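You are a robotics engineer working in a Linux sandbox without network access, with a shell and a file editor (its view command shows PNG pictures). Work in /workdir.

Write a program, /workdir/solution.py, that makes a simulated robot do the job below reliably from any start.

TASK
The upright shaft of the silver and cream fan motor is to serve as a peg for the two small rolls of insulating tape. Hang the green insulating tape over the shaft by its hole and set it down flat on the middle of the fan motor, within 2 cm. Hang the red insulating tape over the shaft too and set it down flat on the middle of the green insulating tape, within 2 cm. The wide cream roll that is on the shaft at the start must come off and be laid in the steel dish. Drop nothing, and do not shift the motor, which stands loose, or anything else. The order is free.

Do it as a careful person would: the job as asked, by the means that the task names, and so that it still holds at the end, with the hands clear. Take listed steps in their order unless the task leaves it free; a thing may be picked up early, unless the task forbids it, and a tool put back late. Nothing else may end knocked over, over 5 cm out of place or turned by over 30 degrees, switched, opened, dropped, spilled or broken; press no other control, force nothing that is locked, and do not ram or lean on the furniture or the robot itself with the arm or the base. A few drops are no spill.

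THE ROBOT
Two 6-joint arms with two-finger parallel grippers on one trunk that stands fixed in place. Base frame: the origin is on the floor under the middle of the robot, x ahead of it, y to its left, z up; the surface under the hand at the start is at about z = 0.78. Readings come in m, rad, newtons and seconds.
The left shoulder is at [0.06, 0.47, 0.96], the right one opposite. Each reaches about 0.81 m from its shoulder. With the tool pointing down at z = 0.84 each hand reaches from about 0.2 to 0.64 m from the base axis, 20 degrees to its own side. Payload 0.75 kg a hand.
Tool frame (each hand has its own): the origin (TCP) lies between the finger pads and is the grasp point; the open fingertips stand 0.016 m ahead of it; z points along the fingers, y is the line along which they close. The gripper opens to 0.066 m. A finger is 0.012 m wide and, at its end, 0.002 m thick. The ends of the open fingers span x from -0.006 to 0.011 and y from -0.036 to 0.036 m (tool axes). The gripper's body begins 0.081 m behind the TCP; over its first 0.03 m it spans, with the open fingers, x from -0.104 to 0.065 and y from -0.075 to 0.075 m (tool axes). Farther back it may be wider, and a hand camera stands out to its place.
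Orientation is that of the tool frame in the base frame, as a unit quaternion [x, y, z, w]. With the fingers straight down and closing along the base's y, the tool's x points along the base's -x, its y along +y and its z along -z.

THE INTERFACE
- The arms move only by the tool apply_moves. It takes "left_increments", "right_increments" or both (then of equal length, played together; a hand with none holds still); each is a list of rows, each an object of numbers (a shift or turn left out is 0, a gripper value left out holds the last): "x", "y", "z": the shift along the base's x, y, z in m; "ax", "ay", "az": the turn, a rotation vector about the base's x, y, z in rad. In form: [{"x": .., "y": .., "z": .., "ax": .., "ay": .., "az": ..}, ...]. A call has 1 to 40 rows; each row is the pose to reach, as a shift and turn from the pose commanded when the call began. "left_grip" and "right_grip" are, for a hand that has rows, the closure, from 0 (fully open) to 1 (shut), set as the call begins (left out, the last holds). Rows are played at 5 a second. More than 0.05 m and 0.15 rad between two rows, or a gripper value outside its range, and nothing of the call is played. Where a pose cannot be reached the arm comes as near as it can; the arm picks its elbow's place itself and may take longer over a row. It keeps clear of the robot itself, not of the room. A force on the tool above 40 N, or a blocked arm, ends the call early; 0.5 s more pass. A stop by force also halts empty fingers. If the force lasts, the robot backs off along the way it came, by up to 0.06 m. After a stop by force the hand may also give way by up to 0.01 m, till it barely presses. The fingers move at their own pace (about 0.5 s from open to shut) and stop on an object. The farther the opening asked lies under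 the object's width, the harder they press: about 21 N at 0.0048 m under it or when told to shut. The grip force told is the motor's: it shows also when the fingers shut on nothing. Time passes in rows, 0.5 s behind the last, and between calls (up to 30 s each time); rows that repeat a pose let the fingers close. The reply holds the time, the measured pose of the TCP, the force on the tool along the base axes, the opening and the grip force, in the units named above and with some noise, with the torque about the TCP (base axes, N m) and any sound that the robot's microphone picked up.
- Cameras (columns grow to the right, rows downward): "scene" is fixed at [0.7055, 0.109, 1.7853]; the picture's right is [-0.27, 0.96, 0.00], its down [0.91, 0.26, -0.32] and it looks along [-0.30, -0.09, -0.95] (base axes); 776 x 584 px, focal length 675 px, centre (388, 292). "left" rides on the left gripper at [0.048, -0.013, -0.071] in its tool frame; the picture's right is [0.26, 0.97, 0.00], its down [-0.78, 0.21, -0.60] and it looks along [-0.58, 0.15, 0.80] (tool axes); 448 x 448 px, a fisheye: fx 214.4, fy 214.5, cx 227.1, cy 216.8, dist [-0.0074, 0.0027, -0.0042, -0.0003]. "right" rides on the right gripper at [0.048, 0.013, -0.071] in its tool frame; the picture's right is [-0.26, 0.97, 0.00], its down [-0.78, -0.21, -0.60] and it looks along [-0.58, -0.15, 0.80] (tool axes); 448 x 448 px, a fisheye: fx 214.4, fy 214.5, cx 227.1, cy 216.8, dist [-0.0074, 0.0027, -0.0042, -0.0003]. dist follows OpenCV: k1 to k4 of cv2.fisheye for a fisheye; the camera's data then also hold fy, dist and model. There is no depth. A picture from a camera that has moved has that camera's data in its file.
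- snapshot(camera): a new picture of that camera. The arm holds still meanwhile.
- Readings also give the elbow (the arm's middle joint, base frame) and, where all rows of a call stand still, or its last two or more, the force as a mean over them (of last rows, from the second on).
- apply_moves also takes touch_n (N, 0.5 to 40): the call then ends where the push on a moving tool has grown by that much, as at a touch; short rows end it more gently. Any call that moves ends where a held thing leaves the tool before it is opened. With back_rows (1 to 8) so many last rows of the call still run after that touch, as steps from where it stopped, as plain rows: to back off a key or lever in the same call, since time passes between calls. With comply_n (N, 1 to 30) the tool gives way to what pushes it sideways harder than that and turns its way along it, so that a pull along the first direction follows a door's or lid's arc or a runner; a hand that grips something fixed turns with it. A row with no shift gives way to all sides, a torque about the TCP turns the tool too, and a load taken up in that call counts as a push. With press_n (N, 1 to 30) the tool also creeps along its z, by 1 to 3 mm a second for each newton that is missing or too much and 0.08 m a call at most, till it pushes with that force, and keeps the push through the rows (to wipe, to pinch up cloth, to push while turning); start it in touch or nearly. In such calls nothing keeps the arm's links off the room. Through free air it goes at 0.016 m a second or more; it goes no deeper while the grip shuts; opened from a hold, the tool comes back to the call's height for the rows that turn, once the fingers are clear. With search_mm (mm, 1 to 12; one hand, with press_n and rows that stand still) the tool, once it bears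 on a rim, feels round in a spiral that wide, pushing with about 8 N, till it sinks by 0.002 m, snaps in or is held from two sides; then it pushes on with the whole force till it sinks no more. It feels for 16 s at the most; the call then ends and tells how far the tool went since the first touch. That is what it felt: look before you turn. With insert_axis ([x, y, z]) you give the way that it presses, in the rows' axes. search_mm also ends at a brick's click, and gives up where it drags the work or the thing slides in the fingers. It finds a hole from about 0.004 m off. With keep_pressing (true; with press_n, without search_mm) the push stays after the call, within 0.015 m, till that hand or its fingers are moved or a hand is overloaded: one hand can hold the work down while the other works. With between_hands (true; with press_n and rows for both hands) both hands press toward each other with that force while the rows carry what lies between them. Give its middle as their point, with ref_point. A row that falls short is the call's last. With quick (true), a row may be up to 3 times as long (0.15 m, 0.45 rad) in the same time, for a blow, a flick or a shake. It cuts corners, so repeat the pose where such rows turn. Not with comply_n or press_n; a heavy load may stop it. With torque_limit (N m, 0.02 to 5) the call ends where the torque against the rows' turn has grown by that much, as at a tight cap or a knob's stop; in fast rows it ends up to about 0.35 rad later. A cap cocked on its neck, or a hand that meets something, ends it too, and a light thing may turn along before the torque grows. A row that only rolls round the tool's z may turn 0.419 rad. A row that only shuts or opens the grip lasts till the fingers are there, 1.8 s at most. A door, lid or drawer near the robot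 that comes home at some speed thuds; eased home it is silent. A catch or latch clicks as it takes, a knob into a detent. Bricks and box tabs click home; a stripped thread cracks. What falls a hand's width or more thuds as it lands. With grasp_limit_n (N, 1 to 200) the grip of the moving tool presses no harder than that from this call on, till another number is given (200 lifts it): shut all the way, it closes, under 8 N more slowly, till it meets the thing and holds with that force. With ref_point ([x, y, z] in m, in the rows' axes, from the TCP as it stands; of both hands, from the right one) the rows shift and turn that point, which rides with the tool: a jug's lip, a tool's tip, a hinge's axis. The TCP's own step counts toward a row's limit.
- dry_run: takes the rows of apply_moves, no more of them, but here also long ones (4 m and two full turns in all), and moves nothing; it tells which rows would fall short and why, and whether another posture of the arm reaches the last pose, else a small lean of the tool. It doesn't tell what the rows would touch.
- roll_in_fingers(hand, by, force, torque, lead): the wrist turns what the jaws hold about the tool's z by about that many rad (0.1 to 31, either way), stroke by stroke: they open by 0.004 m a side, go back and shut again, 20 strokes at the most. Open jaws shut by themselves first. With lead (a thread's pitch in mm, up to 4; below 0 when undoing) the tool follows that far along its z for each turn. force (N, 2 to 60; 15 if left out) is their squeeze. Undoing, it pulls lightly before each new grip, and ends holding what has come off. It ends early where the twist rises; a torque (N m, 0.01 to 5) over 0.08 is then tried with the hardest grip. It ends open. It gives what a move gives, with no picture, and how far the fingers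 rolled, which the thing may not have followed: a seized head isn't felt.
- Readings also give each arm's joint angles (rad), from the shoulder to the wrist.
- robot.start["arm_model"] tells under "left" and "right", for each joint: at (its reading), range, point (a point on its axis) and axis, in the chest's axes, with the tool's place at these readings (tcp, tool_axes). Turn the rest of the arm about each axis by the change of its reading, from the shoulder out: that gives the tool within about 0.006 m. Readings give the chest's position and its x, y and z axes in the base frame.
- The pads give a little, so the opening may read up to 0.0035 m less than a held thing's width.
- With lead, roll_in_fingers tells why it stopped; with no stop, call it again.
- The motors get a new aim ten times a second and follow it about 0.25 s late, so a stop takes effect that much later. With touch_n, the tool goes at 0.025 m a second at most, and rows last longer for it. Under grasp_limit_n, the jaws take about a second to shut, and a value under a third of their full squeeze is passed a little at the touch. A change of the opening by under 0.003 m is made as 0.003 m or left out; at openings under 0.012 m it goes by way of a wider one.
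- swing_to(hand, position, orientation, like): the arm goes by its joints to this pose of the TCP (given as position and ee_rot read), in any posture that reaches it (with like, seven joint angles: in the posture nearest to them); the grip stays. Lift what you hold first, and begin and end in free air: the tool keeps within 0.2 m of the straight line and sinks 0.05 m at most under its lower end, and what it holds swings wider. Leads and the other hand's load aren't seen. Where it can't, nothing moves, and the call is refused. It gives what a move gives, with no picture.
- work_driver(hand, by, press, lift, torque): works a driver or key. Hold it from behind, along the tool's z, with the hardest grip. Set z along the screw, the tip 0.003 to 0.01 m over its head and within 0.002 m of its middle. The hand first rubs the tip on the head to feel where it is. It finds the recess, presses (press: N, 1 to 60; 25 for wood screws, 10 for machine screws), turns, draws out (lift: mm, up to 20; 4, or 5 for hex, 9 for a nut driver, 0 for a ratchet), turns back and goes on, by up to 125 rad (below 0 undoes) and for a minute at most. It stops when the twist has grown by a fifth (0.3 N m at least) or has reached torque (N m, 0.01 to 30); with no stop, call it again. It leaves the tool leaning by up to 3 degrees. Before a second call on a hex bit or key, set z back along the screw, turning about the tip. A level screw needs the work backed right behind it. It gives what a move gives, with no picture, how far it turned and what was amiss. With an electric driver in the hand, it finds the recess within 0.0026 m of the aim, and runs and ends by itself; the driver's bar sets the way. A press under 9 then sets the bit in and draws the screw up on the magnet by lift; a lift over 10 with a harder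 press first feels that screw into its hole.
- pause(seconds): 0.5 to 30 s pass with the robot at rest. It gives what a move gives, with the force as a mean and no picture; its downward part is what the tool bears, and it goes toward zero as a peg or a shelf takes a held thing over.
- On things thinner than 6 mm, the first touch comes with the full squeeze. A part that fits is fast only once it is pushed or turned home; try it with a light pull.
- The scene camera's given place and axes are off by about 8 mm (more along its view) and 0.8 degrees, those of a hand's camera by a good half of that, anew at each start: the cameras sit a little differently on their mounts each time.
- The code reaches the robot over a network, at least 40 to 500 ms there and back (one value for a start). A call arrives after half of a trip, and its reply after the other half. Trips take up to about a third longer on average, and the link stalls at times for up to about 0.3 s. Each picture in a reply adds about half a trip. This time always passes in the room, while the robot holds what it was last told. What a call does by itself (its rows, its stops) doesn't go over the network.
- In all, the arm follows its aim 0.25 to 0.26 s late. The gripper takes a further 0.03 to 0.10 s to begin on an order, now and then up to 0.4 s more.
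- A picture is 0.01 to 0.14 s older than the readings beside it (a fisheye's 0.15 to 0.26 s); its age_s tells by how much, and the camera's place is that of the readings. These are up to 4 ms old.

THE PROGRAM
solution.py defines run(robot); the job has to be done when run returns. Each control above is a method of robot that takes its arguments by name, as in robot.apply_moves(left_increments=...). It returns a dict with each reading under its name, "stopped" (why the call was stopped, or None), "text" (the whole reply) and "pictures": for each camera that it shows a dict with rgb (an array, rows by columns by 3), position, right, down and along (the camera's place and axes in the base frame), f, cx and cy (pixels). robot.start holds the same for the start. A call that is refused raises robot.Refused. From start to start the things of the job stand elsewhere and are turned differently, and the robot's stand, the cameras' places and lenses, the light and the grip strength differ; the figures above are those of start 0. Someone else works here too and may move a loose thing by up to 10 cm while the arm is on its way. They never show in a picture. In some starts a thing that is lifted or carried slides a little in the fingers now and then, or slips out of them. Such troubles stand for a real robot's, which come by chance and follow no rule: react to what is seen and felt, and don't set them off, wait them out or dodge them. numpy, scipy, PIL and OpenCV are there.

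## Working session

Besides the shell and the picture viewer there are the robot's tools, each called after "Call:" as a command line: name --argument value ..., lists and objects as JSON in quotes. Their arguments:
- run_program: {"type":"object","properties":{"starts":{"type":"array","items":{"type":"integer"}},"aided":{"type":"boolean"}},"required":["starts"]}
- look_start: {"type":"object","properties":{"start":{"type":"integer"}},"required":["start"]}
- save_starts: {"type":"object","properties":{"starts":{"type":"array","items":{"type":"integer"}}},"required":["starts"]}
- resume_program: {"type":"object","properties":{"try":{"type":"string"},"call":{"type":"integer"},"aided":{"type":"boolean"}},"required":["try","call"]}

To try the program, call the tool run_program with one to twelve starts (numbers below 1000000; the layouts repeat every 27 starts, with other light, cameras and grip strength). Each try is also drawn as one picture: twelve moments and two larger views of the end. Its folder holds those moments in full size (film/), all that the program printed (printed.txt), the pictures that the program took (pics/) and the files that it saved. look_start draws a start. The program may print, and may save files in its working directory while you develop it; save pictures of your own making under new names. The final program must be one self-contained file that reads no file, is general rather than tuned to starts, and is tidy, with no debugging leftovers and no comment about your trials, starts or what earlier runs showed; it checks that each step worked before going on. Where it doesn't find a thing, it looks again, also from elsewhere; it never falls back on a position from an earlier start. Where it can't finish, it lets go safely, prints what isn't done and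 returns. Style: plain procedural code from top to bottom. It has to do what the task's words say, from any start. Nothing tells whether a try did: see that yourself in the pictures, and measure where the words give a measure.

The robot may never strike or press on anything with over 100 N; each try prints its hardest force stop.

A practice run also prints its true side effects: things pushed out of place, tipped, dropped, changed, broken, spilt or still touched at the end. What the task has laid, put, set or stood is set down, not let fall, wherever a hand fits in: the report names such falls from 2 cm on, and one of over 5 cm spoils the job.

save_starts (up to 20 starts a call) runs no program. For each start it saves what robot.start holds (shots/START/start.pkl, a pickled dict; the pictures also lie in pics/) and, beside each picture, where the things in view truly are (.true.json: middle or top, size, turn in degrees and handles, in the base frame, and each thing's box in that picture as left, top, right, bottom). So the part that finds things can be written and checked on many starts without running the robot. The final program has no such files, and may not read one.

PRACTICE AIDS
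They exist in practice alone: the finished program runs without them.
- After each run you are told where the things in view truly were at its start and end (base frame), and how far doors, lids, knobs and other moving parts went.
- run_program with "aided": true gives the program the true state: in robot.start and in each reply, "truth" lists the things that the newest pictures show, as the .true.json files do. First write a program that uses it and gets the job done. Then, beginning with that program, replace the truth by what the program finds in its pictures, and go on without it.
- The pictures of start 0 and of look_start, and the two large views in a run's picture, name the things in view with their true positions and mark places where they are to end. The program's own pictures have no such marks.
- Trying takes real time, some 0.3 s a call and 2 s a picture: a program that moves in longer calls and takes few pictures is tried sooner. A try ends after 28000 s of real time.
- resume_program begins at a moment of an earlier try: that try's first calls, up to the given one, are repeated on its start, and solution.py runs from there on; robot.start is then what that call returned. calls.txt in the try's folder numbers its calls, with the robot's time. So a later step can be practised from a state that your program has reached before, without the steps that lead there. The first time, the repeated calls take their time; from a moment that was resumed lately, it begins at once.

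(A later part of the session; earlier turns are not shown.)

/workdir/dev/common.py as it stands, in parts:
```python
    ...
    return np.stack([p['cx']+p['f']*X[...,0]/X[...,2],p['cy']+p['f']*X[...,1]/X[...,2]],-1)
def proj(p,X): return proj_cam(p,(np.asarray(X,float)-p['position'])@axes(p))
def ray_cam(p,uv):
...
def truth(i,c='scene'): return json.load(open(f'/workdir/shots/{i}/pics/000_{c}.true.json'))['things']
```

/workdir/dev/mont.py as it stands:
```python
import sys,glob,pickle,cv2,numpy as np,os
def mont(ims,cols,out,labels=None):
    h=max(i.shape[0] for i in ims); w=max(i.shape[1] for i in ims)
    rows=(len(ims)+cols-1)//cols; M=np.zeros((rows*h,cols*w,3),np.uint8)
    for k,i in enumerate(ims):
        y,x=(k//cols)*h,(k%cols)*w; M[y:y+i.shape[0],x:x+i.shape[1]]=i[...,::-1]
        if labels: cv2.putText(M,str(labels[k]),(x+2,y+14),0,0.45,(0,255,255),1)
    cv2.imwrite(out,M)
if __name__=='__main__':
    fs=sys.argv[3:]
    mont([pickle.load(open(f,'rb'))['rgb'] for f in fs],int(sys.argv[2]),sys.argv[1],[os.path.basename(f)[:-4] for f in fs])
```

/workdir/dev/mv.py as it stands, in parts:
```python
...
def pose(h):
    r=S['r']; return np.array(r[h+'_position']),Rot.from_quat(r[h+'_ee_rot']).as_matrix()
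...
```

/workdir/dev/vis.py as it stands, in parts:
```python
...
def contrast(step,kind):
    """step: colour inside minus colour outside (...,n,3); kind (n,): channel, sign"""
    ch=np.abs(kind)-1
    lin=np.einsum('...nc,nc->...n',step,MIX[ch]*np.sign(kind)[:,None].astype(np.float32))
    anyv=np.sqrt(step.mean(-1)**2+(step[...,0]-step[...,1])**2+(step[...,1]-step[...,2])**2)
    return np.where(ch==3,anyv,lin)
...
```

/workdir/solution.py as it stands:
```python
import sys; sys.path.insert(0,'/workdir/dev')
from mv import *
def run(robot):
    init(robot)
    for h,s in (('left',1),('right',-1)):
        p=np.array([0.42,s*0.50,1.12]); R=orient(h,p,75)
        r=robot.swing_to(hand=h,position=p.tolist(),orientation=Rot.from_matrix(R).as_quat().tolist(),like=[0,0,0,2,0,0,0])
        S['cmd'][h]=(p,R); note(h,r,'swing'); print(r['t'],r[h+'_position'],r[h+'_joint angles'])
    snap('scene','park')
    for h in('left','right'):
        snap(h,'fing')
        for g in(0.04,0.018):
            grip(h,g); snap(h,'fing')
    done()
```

```bash
cd /workdir; cat > dev/p1_geometry.py <<'EOF'
"""Lay the cream roll in the steel dish, then stack the green and the red tape on the motor's shaft.

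The scene camera tells roughly where things are. All fine work goes by the hand cameras: the outline
of each round thing is fitted in the picture, which gives its place relative to the fingers. The same
fits tell how far the arm's joints truly stand from their readings.
"""
import cv2
import numpy as np
from scipy.spatial.transform import Rotation

UP = np.array([0.0, 0.0, 1.0])
LEVEL = np.eye(3)
TABLE_Z = 0.78
OPEN = 0.066


class Trouble(Exception):
    """A step did not work; the message says why."""


# ---------------------------------------------------------------- geometry

def unit(v):
    return v / np.maximum(np.linalg.norm(v, axis=-1, keepdims=True), 1e-12)


def turn(rotation_vector):
    return cv2.Rodrigues(np.asarray(rotation_vector, float))[0]


def turn_of(matrix):
    return Rotation.from_matrix(matrix).as_rotvec()


def turn_onto(a, b):
    """The smallest rotation that takes the unit vector a to b."""
    cross = np.cross(a, b)
    return turn(unit(cross) * np.arctan2(np.linalg.norm(cross), a @ b))


def degrees_between(a, b):
    return np.degrees(np.arccos(np.clip(a @ b, -1, 1)))


def flat(v):
    return v * [1.0, 1.0, 0.0]


def apart(a, b):
    """Distance as seen from above."""
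    return np.linalg.norm(flat(a - b))


def jacobian(function, x):
    here = function(x)
    return here, np.stack([(function(x + 1e-6 * e) - here) / 1e-6 for e in np.eye(len(x))], 1)


EOF
cat > dev/p2_vision.py <<'EOF'
# ---------------------------------------------------------------- what the things look like
# An edge is known by what is greater on its inner side (a minus sign: on its outer side).
BRIGHT, GREENER, REDDER, ANY = 1, 2, 3, 4
CHANNELS = np.array([[0, 0, 0], [0.33, 0.34, 0.33], [-1, 1, 0], [1, -1, 0], [0, 0, 0]], np.float32)

# Shapes stand on z = 0 around the z axis.
#   rings:  radius, z, the way its wall faces (1 out, -1 in), the way its face looks (1 up, -1 down),
#           edge kind where only one of the two is seen, edge kind where both are
#   sides:  radius, lower z, upper z, edge kind
#   solids: inner radius, outer radius, lower z, upper z
TAPE_RADIUS, TAPE_HEIGHT = 0.031, 0.019
ROLL_HOLE, ROLL_RADIUS, ROLL_HEIGHT = 0.038, 0.056, 0.025
DISH_FLOOR, DISH_HEIGHT, DISH_Z = 0.014, 0.042, 0.782
MOTOR_TOP, HUB_TOP, SHAFT_TOP, SHAFT_RADIUS = 0.072, 0.082, 0.178, 0.0063


def tape_shape(name, colour):
    return dict(name=name,
                rings=[(TAPE_RADIUS, 0, 1, -1, colour, 0), (TAPE_RADIUS, TAPE_HEIGHT, 1, 1, colour, BRIGHT),
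                       (0.0209, TAPE_HEIGHT, 0, 1, -colour, 0)],
                sides=[(TAPE_RADIUS, 0.002, 0.017, colour)],
                solids=[(0.017, TAPE_RADIUS, 0, TAPE_HEIGHT)])


GREEN = tape_shape("green tape", GREENER)
RED = tape_shape("red tape", REDDER)
ROLL = dict(name="cream roll",
            rings=[(ROLL_RADIUS, ROLL_HEIGHT, 1, 1, ANY, BRIGHT), (ROLL_HOLE, ROLL_HEIGHT, -1, 1, -BRIGHT, -BRIGHT),
                   (ROLL_RADIUS, 0, 1, -1, ANY, 0)],
            sides=[(ROLL_RADIUS, 0.003, 0.022, ANY)],
            solids=[(ROLL_HOLE, ROLL_RADIUS, 0, ROLL_HEIGHT)])
DISH = dict(name="steel dish",
            rings=[(0.074, DISH_HEIGHT, 1, 1, ANY, ANY), (0.062, DISH_FLOOR, 0, 1, ANY, 0)],
            sides=[],
            solids=[(0.071, 0.074, 0.036, DISH_HEIGHT), (0.067, 0.071, 0.026, 0.038)])
MOTOR = dict(name="fan motor",
             rings=[],
             sides=[(SHAFT_RADIUS, HUB_TOP + 0.003, SHAFT_TOP - 0.003, ANY)],
             solids=[(-1, 0.08, 0, 0.05), (-1, 0.06, 0, MOTOR_TOP), (-1, 0.018, 0, HUB_TOP),
                     (-1, SHAFT_RADIUS, 0, SHAFT_TOP)])

# A finger's outline in the tool frame (y counted from the pad): from, to, outward direction, points.
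FINGER_EDGES = [((-0.0020, 0.0004, 0.012), (-0.0211, 0.0058, -0.040), (0, -1, 0), 20),
                ((0.0010, 0.0001, 0.016), (0.0075, 0.0, 0.0162), (0, -1, 0.3), 6),
                ((0.0098, 0.0029, 0.014), (0.0155, 0.0160, -0.015), (0.5, 1, 0.3), 14)]


# ---------------------------------------------------------------- fitting shapes to pictures

def make_view(picture):
    view = {key: picture[key] for key in ("f", "fy", "cx", "cy", "dist") if key in picture}
    view["eye"] = np.array(picture["position"], float)
    view["axes"] = Rotation.from_matrix(np.array([picture["right"], picture["down"], picture["along"]]).T).as_matrix()
    view["image"] = cv2.GaussianBlur(picture["rgb"].astype(np.float32), (0, 0), 0.7)
    return view


def project(view, points):
    local = (points - view["eye"]) @ view["axes"]
    if "dist" in view:
        radius = np.hypot(local[..., 0], local[..., 1])
        angle = np.arctan2(radius, local[..., 2])
        scale = angle * np.polyval([*view["dist"][::-1], 1], angle ** 2) / np.maximum(radius, 1e-9)
    else:
        scale = 1 / np.maximum(local[..., 2], 1e-3)
    return np.stack([view["cx"] + view["f"] * scale * local[..., 0],
                     view["cy"] + view.get("fy", view["f"]) * scale * local[..., 1]], -1) - 0.5


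def in_picture(view, pixels):
    height, width = view["image"].shape[:2]
    u, v = pixels[..., 0], pixels[..., 1]
    inside = (u > 3) & (u < width - 4) & (v > 3) & (v < height - 4)
    if "dist" in view:
        inside &= np.hypot(u - view["cx"], v - view["cy"]) < width / 2
    return inside


def colours_at(image, pixels):
    return cv2.remap(image, pixels.astype(np.float32), None, cv2.INTER_LINEAR, borderMode=cv2.BORDER_REPLICATE)


def contrast(step, kinds):
    """How strongly a colour step (inside less outside) speaks for each kind of edge."""
    named = np.einsum("...nc,nc->...n", step, CHANNELS[np.abs(kinds)] * np.sign(kinds)[:, None].astype(np.float32))
    any_step = np.sqrt(step.mean(-1) ** 2 + np.sum(np.diff(step, axis=-1) ** 2, -1))
    return np.where(kinds == ANY, any_step, named)


def sight_lines(points, eye):
    return points[:, None] + unit(eye - points)[:, None] * np.arange(0.001, 0.2, 0.001)[:, None]


def in_solids(points, solids, grow):
    radius, z = np.hypot(points[..., 0], points[..., 1]), points[..., 2]
    inside = np.zeros(z.shape, bool)
    for inner, outer, low, high in solids:
        inside |= (radius > inner - grow) & (radius < outer + grow) & (z > low - grow) & (z < high + grow)
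    return inside


def in_fingers(points, gap, grow):
    x, out, back = points[..., 0], np.abs(points[..., 1]) - gap / 2, 0.016 - points[..., 2]
    return ((back > -grow) & (back < 0.085) & (x > -0.0006 - 0.37 * back - grow) & (x < 0.0095 + 0.26 * back + grow)
            & (out > 0.1 * back - grow) & (out < 0.002 + 0.45 * back + grow))


def hidden(view, points, others):
    """Which points lie behind the fingers or behind other things that were found in this view."""
    lines = sight_lines(points, view["eye"])
    covered = np.zeros(lines.shape[:2], bool)
    if "tool" in view:
        covered |= in_fingers((lines - view["tool"][0]) @ view["tool"][1], view["gap"], 0.0015)
    for other in others:
        covered |= in_solids((lines - other["at"]) @ other["axes"], other["shape"]["solids"], 0.0007)[:] \
            & (np.arange(lines.shape[1]) > 2)
    return covered.any(1)


def outline(shape, eye, count=72):
    """Points on the edges seen from eye (in the shape's frame): place, tangent, outward direction, kind."""
    if "edges" in shape:
        return shape["edges"]
    angles = np.arange(count) * 2 * np.pi / count
    radial = np.stack([np.cos(angles), np.sin(angles), 0 * angles], -1)
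    parts = []
    for radius, z, wall, face, if_one, if_both in shape["rings"]:
        points = radial * radius + z * UP
        wall_seen, face_seen = np.sum((eye - points) * radial, -1) * wall > 0, (eye[2] - z) * face > 0
        kinds = np.where(wall_seen & face_seen, if_both, np.where(wall_seen | face_seen, if_one, 0))
        parts.append((points, np.cross(UP, radial), radial, kinds))
    distance = np.hypot(eye[0], eye[1])
    for radius, low, high, kind in shape["sides"]:
        if distance > 1.2 * radius:
            heights = np.linspace(low, high, max(3, int((high - low) * count / 0.2)))
            for side in (-1, 1):
                angle = np.arctan2(eye[1], eye[0]) + side * np.arccos(radius / distance)
                outward = np.tile([np.cos(angle), np.sin(angle), 0], (len(heights), 1))
                parts.append((outward * radius + heights[:, None] * UP, 0 * outward + UP, outward,
                              np.full(len(heights), kind)))
    points, tangents, outward, kinds = map(np.concatenate, zip(*parts))
    seen = (kinds != 0) & ~in_solids(sight_lines(points, eye), shape["solids"], -0.0005).any(1)
    return points[seen], tangents[seen], outward[seen], kinds[seen]


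def edges_in_view(view, shape, at, axes, others, count=72):
    """The shape's visible edge points: place, pixel, outward normal in the picture, kind."""
    points, tangents, outward, kinds = outline(shape, (view["eye"] - at) @ axes, count)
    points = points @ axes.T + at
    pixels = project(view, points)
    normals = unit(project(view, points + 1e-4 * tangents @ axes.T) - pixels)[:, ::-1] * [1, -1]
    normals *= np.sign(np.sum(normals * (project(view, points + 1e-4 * outward @ axes.T) - pixels), -1))[:, None]
    seen = ~hidden(view, points, others)
    return points[seen], pixels[seen], normals[seen], kinds[seen]


def nearest_edges(view, pixels, normals, kinds, reach):
    """For each point, the shift along its normal to the best edge nearby, and that edge's strength."""
    shifts = np.arange(-reach - 1.5, reach + 1.6, 0.5)
    colours = colours_at(view["image"], pixels + shifts[:, None, None] * normals)
    strength, shifts = contrast(colours[:-6] - colours[6:], kinds), shifts[3:-3]
    peaks = np.zeros(strength.shape, bool)
    peaks[1:-1] = (strength[1:-1] >= strength[:-2]) & (strength[1:-1] > strength[2:]) & (strength[1:-1] > 0)
    merit = np.sqrt(strength * peaks + 0.0) * np.exp(-0.5 * (shifts[:, None] / reach) ** 2)
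    best, each = np.clip(merit.argmax(0), 1, len(shifts) - 2), np.arange(len(pixels))
    before, peak, after = strength[best - 1, each], strength[best, each], strength[best + 1, each]
    shift = shifts[best] + 0.25 * (before - after) / np.minimum(before - 2 * peak + after, -1e-6)
    return shift * peaks[best, each], peak * peaks[best, each]


def fit_shape(view, shape, at, axes, others=(), doubt=(0.03, 0.03, 0.03, 0.1, 0.1, 0.1), reaches=(8, 6, 4, 3, 2, 2)):
    """Move the shape from a first guess until its edges lie on the picture's. None if too little of it shows."""
    first_at, first_axes, trust = at, axes, 1 / np.square(doubt)
    for reach in reaches:
        points, pixels, normals, kinds = edges_in_view(view, shape, at, axes, others)
        inside = in_picture(view, pixels)
        if inside.sum() < 20:
            return None
        points, pixels, normals, kinds = points[inside], pixels[inside], normals[inside], kinds[inside]
        shift, strength = nearest_edges(view, pixels, normals, kinds, reach)
        slope = np.stack([np.sum((project(view, points + 1e-5 * e) - pixels) * normals, -1) / 1e-5 for e in LEVEL], -1)
        slope = np.hstack([slope, np.cross(points - at, slope)])
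        so_far = np.r_[at - first_at, turn_of(axes @ first_axes.T)]
        clear, step = np.clip((strength - 4) / 12, 0, 1), np.zeros(6)
        for slack in reach / np.arange(1, 5):
            weight = clear / (1 + ((shift - slope @ step) / slack) ** 2) ** 2
            information = slope.T @ (slope * weight[:, None]) + np.diag(trust)
            step = np.linalg.solve(information, slope.T @ (weight * shift) - trust * so_far)
        at, axes = at + step[:3], turn(step[3:]) @ axes
    agree = clear * (np.abs(shift - slope @ step) < 1)
    return dict(shape=shape, at=at, axes=axes, match=agree.sum() / max(len(agree), 50),
                spread=np.sqrt(np.diag(np.linalg.inv(information))))


def likely_places(view, shape, at, axes, shifts, others, how_many):
    """The shifted places at which the shape's edges agree best with a blurred picture."""
    points, _, normals, kinds = edges_in_view(view, shape, at, axes, others, 36)
    if len(points) < 8:
        return []
    image, across, along = cv2.GaussianBlur(view["image"], (0, 0), 2), 2 * normals, normals[:, ::-1] * [2, -2]
    scores = []
    for some in np.array_split(shifts, 1 + len(shifts) // 4000):
        pixels = project(view, points + some[:, None])
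        strength = contrast(colours_at(image, pixels - across) - colours_at(image, pixels + across), kinds)
        strength -= np.abs(contrast(colours_at(image, pixels - along) - colours_at(image, pixels + along), kinds))
        scores.append(np.mean(np.tanh(strength / 20) * in_picture(view, pixels), -1))
    scores, places = np.concatenate(scores), []
    for _ in range(how_many):
        best = shifts[scores.argmax()]
        places.append(at + best)
        scores[np.linalg.norm(shifts - best, axis=1) < 0.008] = -np.inf
    return places


def best_fit(fits):
    return max(filter(None, fits), key=lambda fit: fit["match"], default=None)


def find_near(view, shape, at, axes=LEVEL, others=(), span=0.1, lean=0.1):
    """Find the shape within span (rad, as the camera sees it) of where it is expected."""
    sight = at - view["eye"]
    grid = np.arange(-span, span + 1e-6, 0.01)
    a, b, depth = (g.ravel() for g in np.meshgrid(grid, grid, 1 + np.linspace(-0.5, 0.5, 5) * min(span, 0.25)))
    rays = unit(np.stack([a, b, np.ones_like(a)], -1)) @ turn_onto(UP, unit(sight)).T
    shifts = rays * depth[:, None] * np.linalg.norm(sight) - sight
    places = [at] + likely_places(view, shape, at, axes, shifts, others, 5)
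    return best_fit(fit_shape(view, shape, place, axes, others, (0.03,) * 3 + (lean,) * 3) for place in places)


def find_in_scene(view, shape, z, others=()):
    """Search the whole working area for the shape standing at height z."""
    x, y = (g.ravel() for g in np.meshgrid(np.arange(0.2, 0.8, 0.004), np.arange(-0.55, 0.6, 0.004)))
    below = flat(view["eye"]) + z * UP
    places = likely_places(view, shape, below, LEVEL, np.stack([x, y, 0 * x + z], -1) - below, (), 8)
    return best_fit(fit_shape(view, shape, place, LEVEL, others, (0.03, 0.03, 0.01, 0.02, 0.02, 0.02), (4, 3, 2, 2))
                    for place in places)


EOF
cat > dev/p3_arm.py <<'EOF'
# ---------------------------------------------------------------- the arms
# "q" are the joint angles as read. The true angles are q + offsets, and the offsets are learnt from pictures.
# A goal is a dict: the tool-frame "point" is to be "at" a place, the tool-frame direction "up" is to be
# vertical, and the fingers are to head "swing" rad to the left of the arm's own plane.
JOINTS = [0, 1, 3, 4, 5, 6]
PAD = np.array([0.004, 0.0, 0.007])
LAG_RISING = np.array([0.002, -0.003, 0.004, 0.002, 0.003, 0.002])
LAG_FALLING = np.array([-0.002, -0.033, -0.010, -0.002, -0.008, -0.002])


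def make_arm(robot, name):
    model, chest = robot.start["arm_model"][name], np.array(robot.start["chest position"])
    arm = dict(robot=robot, name=name, offsets=np.zeros(6), offset_doubt=np.eye(6) * 0.05 ** 2, last_look=None,
               lag_rising=LAG_RISING.copy(), lag_falling=LAG_FALLING.copy(), holds=None,
               zero=np.array(model["at"])[JOINTS], limits=np.array(model["range"])[JOINTS] + [0.1, -0.1],
               joint_axes=unit(np.array(model["axis"])[JOINTS]), joint_points=np.array(model["point"])[JOINTS] + chest,
               tcp=np.array(model["tcp"]) + chest, tool_axes=Rotation.from_matrix(np.array(model["tool_axes"]).T).as_matrix())
    arm["shoulder"] = arm["joint_points"][1]
    arm["wrist"] = (arm["joint_points"][4] - arm["tcp"]) @ arm["tool_axes"]
    camera = make_view(robot.start["pictures"][name])
    arm["told_mount"] = (camera["eye"] - arm["tcp"]) @ arm["tool_axes"], arm["tool_axes"].T @ camera["axes"]
    arm["mount"] = arm["told_mount"]
    take_readings(arm, robot.start)
    return arm


def forward(arm, q):
    """The tool's place and axes at these joint angles."""
    axes, shift = LEVEL, np.zeros(3)
    for axis, point, angle in zip(arm["joint_axes"], arm["joint_points"], q - arm["zero"]):
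        step = turn(axis * angle)
        shift, axes = shift + axes @ (point - step @ point), axes @ step
    return axes @ arm["tcp"] + shift, axes @ arm["tool_axes"]


def true_pose(arm, q=None):
    return forward(arm, (arm["q"] if q is None else q) + arm["offsets"])


def solve_joints(arm, miss, q, steps=12):
    for _ in range(steps):
        error, slope = jacobian(miss, q)
        step = np.linalg.solve(slope.T @ slope + 1e-6 * np.eye(6), -slope.T @ error)
        q = np.clip(q + step / max(1, np.abs(step).max() / 0.3), *arm["limits"].T)
        if np.abs(step).max() < 1e-4:
            break
    return q


def joints_at(arm, place, axes, near):
    """The joint angles close to near that put the tool, as read, at this pose."""
    def miss(q):
        p, r = forward(arm, q)
        return np.r_[p - place, 0.2 * np.cross(axes.T, r.T).sum(0) / 2, 0.01 * (q - near)]
    return solve_joints(arm, miss, near)


def take_readings(arm, reply):
    name = arm["name"]
    arm["q"] = joints_at(arm, np.array(reply[name + "_position"]), Rotation.from_quat(reply[name + "_ee_rot"]).as_matrix(),
                         np.array(reply[name + "_joint angles"])[JOINTS])
    arm["gap"] = reply[name + "_finger_gap"]


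def swing_of(arm, place, axes):
    plane, fingers = place + axes @ arm["wrist"] - arm["shoulder"], axes[:, 2]
    return np.arctan2(plane[0] * fingers[1] - plane[1] * fingers[0], plane[:2] @ fingers[:2])


def leaning(degrees):
    """The tool-frame direction that is vertical when the fingers lean forward by so much."""
    return np.array([-np.sin(np.radians(degrees)), 0.0, -np.cos(np.radians(degrees))])


def make_goal(at, up, point=PAD, swing=0.0):
    return dict(at=np.array(at, float), up=up, point=point, swing=swing)


def goal_miss(arm, goal, q):
    place, axes = true_pose(arm, q)
    return np.r_[place + axes @ goal["point"] - goal["at"], 0.2 * (axes @ goal["up"] - UP),
                 0.05 * (swing_of(arm, place, axes) - goal["swing"]), 0.004 * (q[3] + arm["offsets"][3])]


def joints_for(arm, goal, near, steps=12):
    return solve_joints(arm, lambda q: goal_miss(arm, goal, q), near, steps)


def where_now(arm, goal):
    """The goal, with the same point, that the arm meets as it stands."""
    place, axes = true_pose(arm)
    return make_goal(place + axes @ goal["point"], UP @ axes, goal["point"], swing_of(arm, place, axes))


def joint_path(arm, start, goal, q, fractions):
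    path = []
    for f in fractions:
        between = {key: start[key] + f * (goal[key] - start[key]) for key in goal}
        q = joints_for(arm, dict(between, up=unit(between["up"])), q)
        path.append(q)
    return np.array(path)


def swing_to(arm, q):
    """Go by the joints; this also makes the commanded pose known."""
    place, axes = forward(arm, q)
    reply = arm["robot"].swing_to(hand=arm["name"], position=place.tolist(),
                                  orientation=Rotation.from_matrix(axes).as_quat().tolist(),
                                  like=np.insert(q, 2, 0).tolist())
    arm["command"] = q
    take_readings(arm, reply)


def play(arm, commands, **options):
    """Play a list of commanded joint angles as rows, split where the steps would be too long."""
    dense, last = [], arm["command"]
    for q in commands:
        (p0, r0), (p1, r1) = forward(arm, last), forward(arm, q)
        parts = 1 + int(max(np.linalg.norm(p1 - p0) / 0.045, np.linalg.norm(turn_of(r1 @ r0.T)) / 0.13,
                            np.abs(q - last).max() / 0.25))
        dense += [last + (q - last) * (k + 1) / parts for k in range(parts)]
        last = q
    for first in range(0, len(dense), 40):
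        p0, r0 = forward(arm, arm["command"])
        poses = [forward(arm, q) for q in dense[first:first + 40]]
        rows = [dict(zip(("x", "y", "z", "ax", "ay", "az"), np.r_[p - p0, turn_of(r @ r0.T)].tolist())) for p, r in poses]
        reply = arm["robot"].apply_moves(**{arm["name"] + "_increments": rows}, **options)
        take_readings(arm, reply)
        if reply["stopped"]:
            arm["command"] = arm["q"] + (arm["lag_rising"] + arm["lag_falling"]) / 2
            raise Trouble(f"the {arm['name']} hand was stopped: {reply['stopped']}")
        arm["command"] = dense[first:first + 40][-1]


def follow(arm, path):
    """Follow a joint path, leading each joint by the lag that its friction causes in that direction."""
    began, last, lag = arm["q"], arm["q"].copy(), arm["command"] - arm["q"]
    commands, rose, fell = [], np.zeros(6, bool), np.zeros(6, bool)
    for q in path:
        rising, falling = q - last > 0.0008, q - last < -0.0008
        lag = np.where(rising, np.maximum(lag, arm["lag_rising"]), np.where(falling, np.minimum(lag, arm["lag_falling"]), lag))
        last = np.where(rising | falling, q, last)
        rose, fell = rose | rising, fell | falling
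        commands.append(q + lag)
    play(arm, commands + commands[-1:])
    moved, lag = arm["q"] - began, arm["command"] - arm["q"]
    arm["lag_rising"] = np.where(rose & ~fell & (moved > 0.0015), np.minimum(lag - 0.001, LAG_RISING + 0.008), arm["lag_rising"])
    arm["lag_falling"] = np.where(fell & ~rose & (moved < -0.0015), np.maximum(lag + 0.001, LAG_FALLING - 0.012), arm["lag_falling"])


def move(arm, goal, speed=0.12, within=None):
    """Take the goal's point along a straight line; with within, correct until it is that close."""
    start = where_now(arm, goal)
    seconds = max(np.linalg.norm(goal["at"] - start["at"]) / speed, degrees_between(goal["up"], start["up"]) / 25,
                  abs(goal["swing"] - start["swing"]) / 0.5)
    steps = 1 + int(seconds / 0.2)
    path = joint_path(arm, start, goal, arm["q"], (1 - np.cos(np.pi * np.arange(1, steps + 1) / steps)) / 2)
    if np.linalg.norm(goal_miss(arm, goal, path[-1])[:6]) > 0.01:
        raise Trouble(f"the {arm['name']} hand cannot reach {np.round(goal['at'], 3)}")
    follow(arm, path)
    for _ in range(6 if within else 0):
        miss = goal_miss(arm, goal, arm["q"]) - goal_miss(arm, goal, path[-1])
        if np.linalg.norm(miss[:6] * [1, 1, 0.7, 0.4, 0.4, 0.4]) < within:
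            break
        follow(arm, [joints_for(arm, goal, arm["q"])])


def shift(arm, by, speed=0.08):
    """Move the hand by so much without turning it."""
    goal = where_now(arm, dict(point=PAD))
    move(arm, dict(goal, at=goal["at"] + by), speed)


def set_gap(arm, gap):
    play(arm, [arm["command"]] * 4, **{arm["name"] + "_grip": float(np.clip(1 - gap / OPEN, 0, 1))})


def heading(arm):
    """The level directions ahead of the fingers and to their left."""
    left = unit(flat(true_pose(arm)[1][:, 1]))
    return np.cross(left, UP), left


def park_goal(arm):
    return make_goal(arm["shoulder"] + [0.36, 0.03 * np.sign(arm["shoulder"][1]), 0.16], leaning(75))


# ---------------------------------------------------------------- looking with a hand

def look(arm):
    """A new picture of the hand's camera, placed where that camera truly is."""
    view = make_view(arm["robot"].snapshot(camera=arm["name"])["pictures"][arm["name"]])
    axes = view["axes"] @ arm["told_mount"][1].T
    arm["q"] = joints_at(arm, view["eye"] - axes @ arm["told_mount"][0], axes, arm["q"])
    return place_view(arm, view)


def place_view(arm, view):
    place, axes = true_pose(arm)
    return dict(view, eye=place + axes @ arm["mount"][0], axes=axes @ arm["mount"][1], tool=(place, axes), gap=arm["gap"])


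def find_camera_mount(arm):
    """Fit the open fingers' outline, to learn where the camera sits on the hand."""
    parts = []
    for side in ([1, 1, 1], [1, -1, 1]):
        for a, b, outward, count in FINGER_EDGES:
            points = (np.linspace(a, b, count) + [0, arm["gap"] / 2, 0]) * side
            parts.append((points, 0 * points + unit(points[-1] - points[0]), 0 * points + np.multiply(outward, side),
                          np.full(count, -BRIGHT)))
    fingers = dict(edges=tuple(map(np.concatenate, zip(*parts))))
    view = make_view(arm["robot"].snapshot(camera=arm["name"])["pictures"][arm["name"]])
    view["image"] = np.maximum(view["image"], make_view(arm["robot"].start["pictures"][arm["name"]])["image"])
    view["eye"], view["axes"] = eye, axes = arm["told_mount"]
    shifts = np.stack(np.meshgrid(*[np.arange(-0.012, 0.0121, 0.001)] * 3), -1).reshape(-1, 3)
    fit = best_fit(fit_shape(view, fingers, place, LEVEL, (), (0.004,) * 3 + (0.005,) * 3, (4, 3, 2, 2))
                   for place in likely_places(view, fingers, np.zeros(3), LEVEL, shifts, (), 3))
    if not fit or fit["match"] < 0.6:
        return False
    arm["mount"] = (eye - fit["at"]) @ fit["axes"], fit["axes"].T @ axes
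    return True


def in_tool(arm, thing):
    place, axes = true_pose(arm)
    return dict(thing, at=(thing["at"] - place) @ axes, axes=axes.T @ thing["axes"])


def in_room(arm, thing):
    place, axes = true_pose(arm)
    return dict(thing, at=place + axes @ thing["at"], axes=axes @ thing["axes"])


def learn_offsets(arm, thing, z):
    """A thing known to stand upright at height z corrects the joint offsets. Returns it in the corrected frame."""
    local = in_tool(arm, thing)
    if arm["last_look"] is not None:
        arm["offset_doubt"] = arm["offset_doubt"] + np.eye(6) * (0.002 + 0.015 * min(1, np.linalg.norm(arm["q"] - arm["last_look"]))) ** 2
    arm["last_look"] = arm["q"]

    def miss(offsets):
        place, axes = forward(arm, arm["q"] + offsets)
        return np.r_[(axes @ local["axes"][:, 2])[:2], (place + axes @ local["at"])[2] - z]
    error, slope = jacobian(miss, arm["offsets"])
    noise = np.diag(np.square(np.r_[thing["spread"][3:5] + 0.003, 0.001]))
    gain = arm["offset_doubt"] @ slope.T @ np.linalg.inv(slope @ arm["offset_doubt"] @ slope.T + noise)
    arm["offsets"] = arm["offsets"] - gain @ error
    arm["offset_doubt"] = (np.eye(6) - gain @ slope) @ arm["offset_doubt"]
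    return in_room(arm, local)


EOF
cat > dev/p4_task.py <<'EOF'
def sight(arm, shape, at, z, span, others=(), view=None):
    view = view or look(arm)
    thing = find_near(view, shape, at, LEVEL, others, span)
    if not thing or thing["match"] < 0.5:
        raise Trouble("lost " + shape["name"])
    return learn_offsets(arm, thing, z)

def see_held(arm, view):
    guess = in_room(arm, arm["holds"])
    thing = find_near(view, guess["shape"], guess["at"], guess["axes"], (), 0.06, 0.2)
    arm["holds"] = in_tool(arm, thing)
    return thing

def held_goal(arm, at):
    return make_goal(at, arm["holds"]["axes"][:, 2], arm["holds"]["at"])

def radial(arm, at):
    ahead = unit(flat(at - arm["shoulder"]))
    return ahead, np.cross(UP, ahead)

def run(robot):
    left, right = make_arm(robot, "left"), make_arm(robot, "right")
    for arm in (left, right):
        swing_to(arm, joints_for(arm, park_goal(arm), np.array([0, -0.5, 2.3, 0, 0.1, 0]), 30))
        find_camera_mount(arm)
    scene = make_view(robot.snapshot(camera="scene")["pictures"]["scene"])
    roll = find_in_scene(scene, ROLL, TABLE_Z + MOTOR_TOP)
    dish = find_in_scene(scene, DISH, DISH_Z)
    motor_at = flat(roll["at"]) + TABLE_Z * UP
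    arm, up, z = left, leaning(35), TABLE_Z + MOTOR_TOP
    at = flat(roll["at"]) + z * UP
    ahead, side = radial(arm, at)
    move(arm, make_goal(at - 0.07 * ahead + 0.03 * side + 0.14 * UP, up), 0.15)
    set_gap(arm, 0.036)
    roll = sight(arm, ROLL, at, z, 0.3)
    for back, high in ((0.03, 0.06), (0.012, 0.02)):
        ahead, side = heading(arm)
        move(arm, make_goal(roll["at"] - back * ahead + 0.049 * side + (ROLL_HEIGHT + high) * UP, up), 0.08, 0.002)
        roll = sight(arm, ROLL, roll["at"], z, 0.08)
    ahead, side = heading(arm)
    move(arm, make_goal(roll["at"] - 0.007 * ahead + 0.049 * side + (ROLL_HEIGHT - 0.005) * UP, up), 0.04, 0.0015)
    roll = sight(arm, ROLL, roll["at"], z, 0.05)
    set_gap(arm, 0)
    arm["holds"] = in_tool(arm, roll)
    roll = see_held(arm, look(arm))
    start = roll["at"]
    move(arm, held_goal(arm, start + 0.05 * UP), 0.06)
    see_held(arm, look(arm))
    move(arm, held_goal(arm, start + 0.135 * UP), 0.06, 0.005)
    see_held(arm, look(arm))
    at = flat(dish["at"]) + DISH_Z * UP
    ahead, side = radial(arm, at)
    move(arm, held_goal(arm, flat(at - 0.03 * ahead) + 0.98 * UP), 0.1)
    move(arm, held_goal(arm, at - 0.03 * ahead + 0.13 * UP), 0.1)
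    span = 0.3
    for high in (0.06, 0.035, 0.008, -0.002):
        view = look(arm)
        roll = see_held(arm, view)
        dish = sight(arm, DISH, at, DISH_Z, span, [roll], view)
        at, span = dish["at"], 0.06
        ahead, side = heading(arm)
        move(arm, held_goal(arm, at - 0.0025 * side + 0.001 * ahead + (DISH_FLOOR + high) * UP), 0.05, 0.0015 if high > 0 else None)
    view = look(arm); roll = see_held(arm, view); dish = sight(arm, DISH, at, DISH_Z, span, [roll], view)
    set_gap(arm, arm["gap"] + 0.007)
    arm["holds"] = None
    shift(arm, 0.06 * UP, 0.05)
    look(arm)
    shift(arm, 0.1 * UP)
    move(arm, park_goal(arm), 0.15)
    robot.snapshot(camera="scene")
    arm = right
    ahead, side = radial(arm, motor_at)
    for back, high in ((0.08, 0.24), (0.03, 0.23), (0.0, 0.215), (0.06, 0.16), (0.06, 0.125)):
        move(arm, make_goal(motor_at - back * ahead + high * UP, leaning(42)), 0.12, 0.003)
        look(arm)
EOF
cat > dev/build.sh <<'EOF'
#!/bin/bash
cd /workdir/dev; cat p1_geometry.py p2_vision.py p3_arm.py p4_task.py > sol.py
if [ "$1" = final ]; then cp sol.py ../solution.py; else cat sol.py wrap.py > ../solution.py; fi
EOF
chmod +x dev/build.sh
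cat > dev/wrap.py <<'EOF'


# ---- development logging
import pickle as _pk, traceback as _tb, time as _time
_log = open("log.txt", "w"); _rec = []; _st = {"t": 0, "pic": 0, "n": 0, "calls": 0}
np.set_printoptions(precision=1, suppress=True, linewidth=220)
def _say(*a): print("%4d %6.1f" % (_st["calls"], _st["t"]), *a, file=_log, flush=True)
def _fs(f): return "none" if not f else "m%.2f at %s tilt %s sd %s" % (f["match"], f["at"] * 1000, np.degrees(f["axes"][:2, 2]), f["spread"][:5] * [1e3, 1e3, 1e3, 57, 57])
def _store(view, shape, f, others, args):
    v = {k: (x if k != "image" else None) for k, x in view.items()}
    _rec.append(dict(n=_st["n"], pic=_st["pic"], view=v, name=shape.get("name", "fingers"), fit=f, others=list(others), args=args)); _st["n"] += 1
_find_near, _find_in_scene, _move, _learn, _set_gap, _mount, _run, _follow = find_near, find_in_scene, move, learn_offsets, set_gap, find_camera_mount, run, follow
def find_near(view, shape, at, axes=LEVEL, others=(), span=0.1, lean=0.1):
    f = _find_near(view, shape, at, axes, others, span, lean)
    _say("  #%d find" % _st["n"], shape["name"], _fs(f), "d", "" if not f else (f["at"] - at) * 1000, "tool", "" if not f or "tool" not in view else (f["at"] - view["tool"][0]) @ view["tool"][1] * 1000)
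    _store(view, shape, f, others, (at, axes, span, lean)); return f
def find_in_scene(view, shape, z, others=()):
    f = _find_in_scene(view, shape, z, others); _say("  #%d scene" % _st["n"], shape["name"], _fs(f)); _store(view, shape, f, others, (z,)); return f
def follow(arm, path, *a, **k):
    _st["follows"] = _st.get("follows", 0) + 1; q0 = arm["q"]
    try: return _follow(arm, path, *a, **k)
    finally: _jl.append((arm["name"], q0, np.array(path), arm["command"], arm["q"]))
_jl = []
def move(arm, goal, *a, **k):
    _st["follows"] = 0
    try: return _move(arm, goal, *a, **k)
    finally:
        m = goal_miss(arm, goal, arm["q"])
        _say("move", arm["name"][0], goal["at"] * 1000, "miss", m[:3] * 1000, np.degrees(m[3:5] * 5), "n", _st["follows"], "q", np.round(arm["q"], 2).tolist())
def learn_offsets(arm, thing, z):
    r = _learn(arm, thing, z); _say("     offsets", np.degrees(arm["offsets"]), "->", r["at"] * 1000, np.degrees(r["axes"][:2, 2])); return r
def set_gap(arm, gap, *a, **k):
    r = _set_gap(arm, gap, *a, **k); _say("gap", round(gap, 4), "->", arm["gap"]); return r
def find_camera_mount(arm):
    r = _mount(arm); _say("mount", r, (arm["mount"][0] - arm["told_mount"][0]) * 1000, np.degrees(turn_of(arm["mount"][1] @ arm["told_mount"][1].T))); return r
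class _Robot:
    def __init__(s, r): s.r = r; s.start = r.start; s.Refused = r.Refused
    def __getattr__(s, name):
        def call(**k):
            r = getattr(s.r, name)(**k); _st["calls"] += 1; _st["t"] = r.get("t", _st["t"])
            if name == "snapshot":
                _st["pic"] = "%03d_%s" % (_st["calls"], k["camera"])
                if r.get("truth"): _say("  truth", [(o["name"][:4], o["centre"], o.get("tilt")) for o in r["truth"] if "tape" in o["name"] and "centre" in o])
            if r.get("stopped"): _say("STOPPED", r["stopped"])
            if r.get("sound") or "sound" in r.get("text", ""): _say("SOUND", [l for l in r["text"].split("\n") if "sound" in l])
            return r
        return call
def run(robot):
    t0 = _time.process_time()
    try: _run(_Robot(robot))
    except Exception: _say(_tb.format_exc()); print("EXC", _tb.format_exc()[-200:])
    finally: _say("cpu", _time.process_time() - t0); _pk.dump((_rec, _jl), open("rec.pkl", "wb"))
EOF
cat > dev/show.py <<'EOF'
"""show.py run out cols ids... : overlays of recorded fits"""
import sys,pickle,cv2,numpy as np
sys.path.insert(0,'/workdir/dev')
import sol
from mont import mont
def load(run): return pickle.load(open(f'/workdir/runs/{run}/rec.pkl','rb'))[0]
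def rgb(run,pic): return cv2.imread(f'/workdir/runs/{run}/pics/{pic}.png')[...,::-1].copy()
def view(run,r):
    v=dict(r['view']); v['rgb']=rgb(run,r['pic']); v['image']=cv2.GaussianBlur(v['rgb'].astype(np.float32),(0,0),0.7); return v
def draw(v,fits,others=(),size=150,out=450,at=None):
    f0=[f for f in fits if f]
    c=sol.project(v,(f0[0]['at']+f0[0]['axes'][:,2]*(0.09 if 'motor' in f0[0]['shape']['name'] else 0.015)) if at is None else at); s=out/(2*size)
    o=np.clip(c-size,0,np.array(v['rgb'].shape[1::-1])-2*size).astype(int)
    im=cv2.resize(v['rgb'][o[1]:o[1]+2*size,o[0]:o[0]+2*size],(out,out),interpolation=cv2.INTER_CUBIC)
    for f in f0:
        P,uv,n,K=sol.edges_in_view(v,f['shape'],f['at'],f['axes'],others)
        if not len(P): continue
        sh,st=sol.nearest_edges(v,uv,n,K,2)
        for u,g in zip(uv,(st>8)&(np.abs(sh)<1)): cv2.circle(im,tuple(np.round(((u-o+0.5)*s-0.5)*16).astype(int).tolist()),16,(0,255,255) if g else (255,0,255),-1,cv2.LINE_AA,4)
    return im
if __name__=='__main__':
    run=sys.argv[1]; R=load(run); ids=list(map(int,sys.argv[4:]))
    mont([draw(view(run,R[i]),[R[i]['fit']],R[i]['others'],at=None if R[i]['fit'] else R[i]['args'][0]) for i in ids],int(sys.argv[3]),sys.argv[2],['%d %s %.2f'%(i,R[i]['name'],R[i]['fit']['match'] if R[i]['fit'] else 0) for i in ids])
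EOF
dev/build.sh; cat > /tmp/t.py <<'EOF'
import sys,time; sys.path.insert(0,'/workdir/dev')
from sol import *
import common,pickle
np.set_printoptions(precision=1,suppress=True,linewidth=200)
V,X=pickle.load(open('/tmp/fing.pkl','rb'))
class Rb:
    def snapshot(s,camera): return dict(pictures={camera:pickle.load(open(f'/workdir/runs/005_start{s.i}/'+{'left':'s01_left_fing','right':'s04_right_fing','scene':'s00_scene_park'}[camera]+'.pkl','rb'))})
for i in range(12):
    r=Rb(); r.i=i; r.start=common.start(i); out=[]
    for h in('left','right'):
        a=make_arm(r,h); ok=find_camera_mount(a); x=X[(i,h)]
        tip=np.array([0.004,0,0.007]); e,ax=a['told_mount']
        out.append((ok,((tip-a['mount'][0])@a['mount'][1]-(turn(x[3:])@tip+x[:3]-e)@ax)*1000))
    v=make_view(r.snapshot('scene')['pictures']['scene']); t=time.time()
    T=common.truth(i); tp=[o['centre'] for o in T if o['name']=='insulating tape']
    fs=[(find_in_scene(v,s,z),c) for s,z,c in((ROLL,0.852,T[0]['centre']),(DISH,0.782,T[1]['top']),(GREEN,0.78,tp[0]),(RED,0.78,tp[1]))]
    print(i,*[f'{o} {d}' for o,d in out],*['%.2f %s'%(f['match'],((f['at']-c)[:2]*1000).astype(int)) for f,c in fs],round(time.time()-t,1))
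EOF
python3 /tmp/t.py
```

```text
0 True [ 0.4 -1.5  0.4] True [0.3 0.2 0.6] 0.80 [13  4] 0.79 [16  2] 0.84 [10  1] 0.80 [10  0] 8.9
1 True [ 0.2  0.9 -0.9] True [-0.  -1.4  0.9] 0.85 [ 1 -5] 0.84 [-5 -8] 0.81 [ 3 -8] 0.82 [ 6 -8] 8.7
2 True [ 0.3 -0.4 -0. ] True [0.1 0.1 0.1] 0.94 [ 6 -1] 0.76 [ 7 -3] 0.77 [ 4 -3] 0.88 [ 7 -7] 8.4
3 True [ 0.2  0.7 -0.5] True [ 0.8 -0.7  0.6] 0.90 [-4  2] 0.79 [-6 -5] 0.92 [-6  4] 0.83 [-2  5] 8.4
4 True [ 0.2  1.  -1. ] True [-0.1 -0.9  0.5] 0.84 [-2  0] 0.81 [ 1 -2] 0.85 [-8 -1] 0.82 [-8 -2] 8.3
5 True [ 0.2 -0.9  0. ] True [-0.1 -0.1  0.5] 0.94 [ -5 -12] 0.82 [ -8 -17] 0.74 [ -1 -10] 0.85 [  0 -10] 8.7
6 True [ 0.1 -0.7 -0.4] True [-0.1  0.   0. ] 0.87 [-2 -5] 0.85 [-1 -9] 0.76 [-8 -8] 0.81 [ -8 -11] 9.3
7 True [-0.4 -0.  -0.1] True [ 0.1 -0.2  0.3] 0.90 [ 3 -6] 0.82 [  5 -10] 0.78 [ 1 -5] 0.81 [  1 -10] 7.9
8 True [ 0.2 -0.  -1. ] True [ 0.   0.3 -0.1] 0.83 [  8 -13] 0.90 [  8 -15] 0.78 [  8 -15] 0.82 [  7 -19] 8.6
9 True [ 0.1  0.6 -0.7] True [-0.1 -1.   0.3] 0.80 [-4  0] 0.85 [-3 -6] 0.77 [-7 -1] 0.89 [-5 -1] 8.4
10 True [-0.4  0.1 -0.2] True [-0.1 -0.7  0.3] 0.87 [-7 -3] 0.81 [ -8 -10] 0.73 [-12  -2] 0.85 [-9 -4] 6.9
11 True [ 0.2 -1.7 -0.4] True [0.3 0.9 0.1] 1.00 [-28   0] 0.81 [-35  -1] 0.72 [-26   2] 0.85 [-28  -1] 8.8
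```

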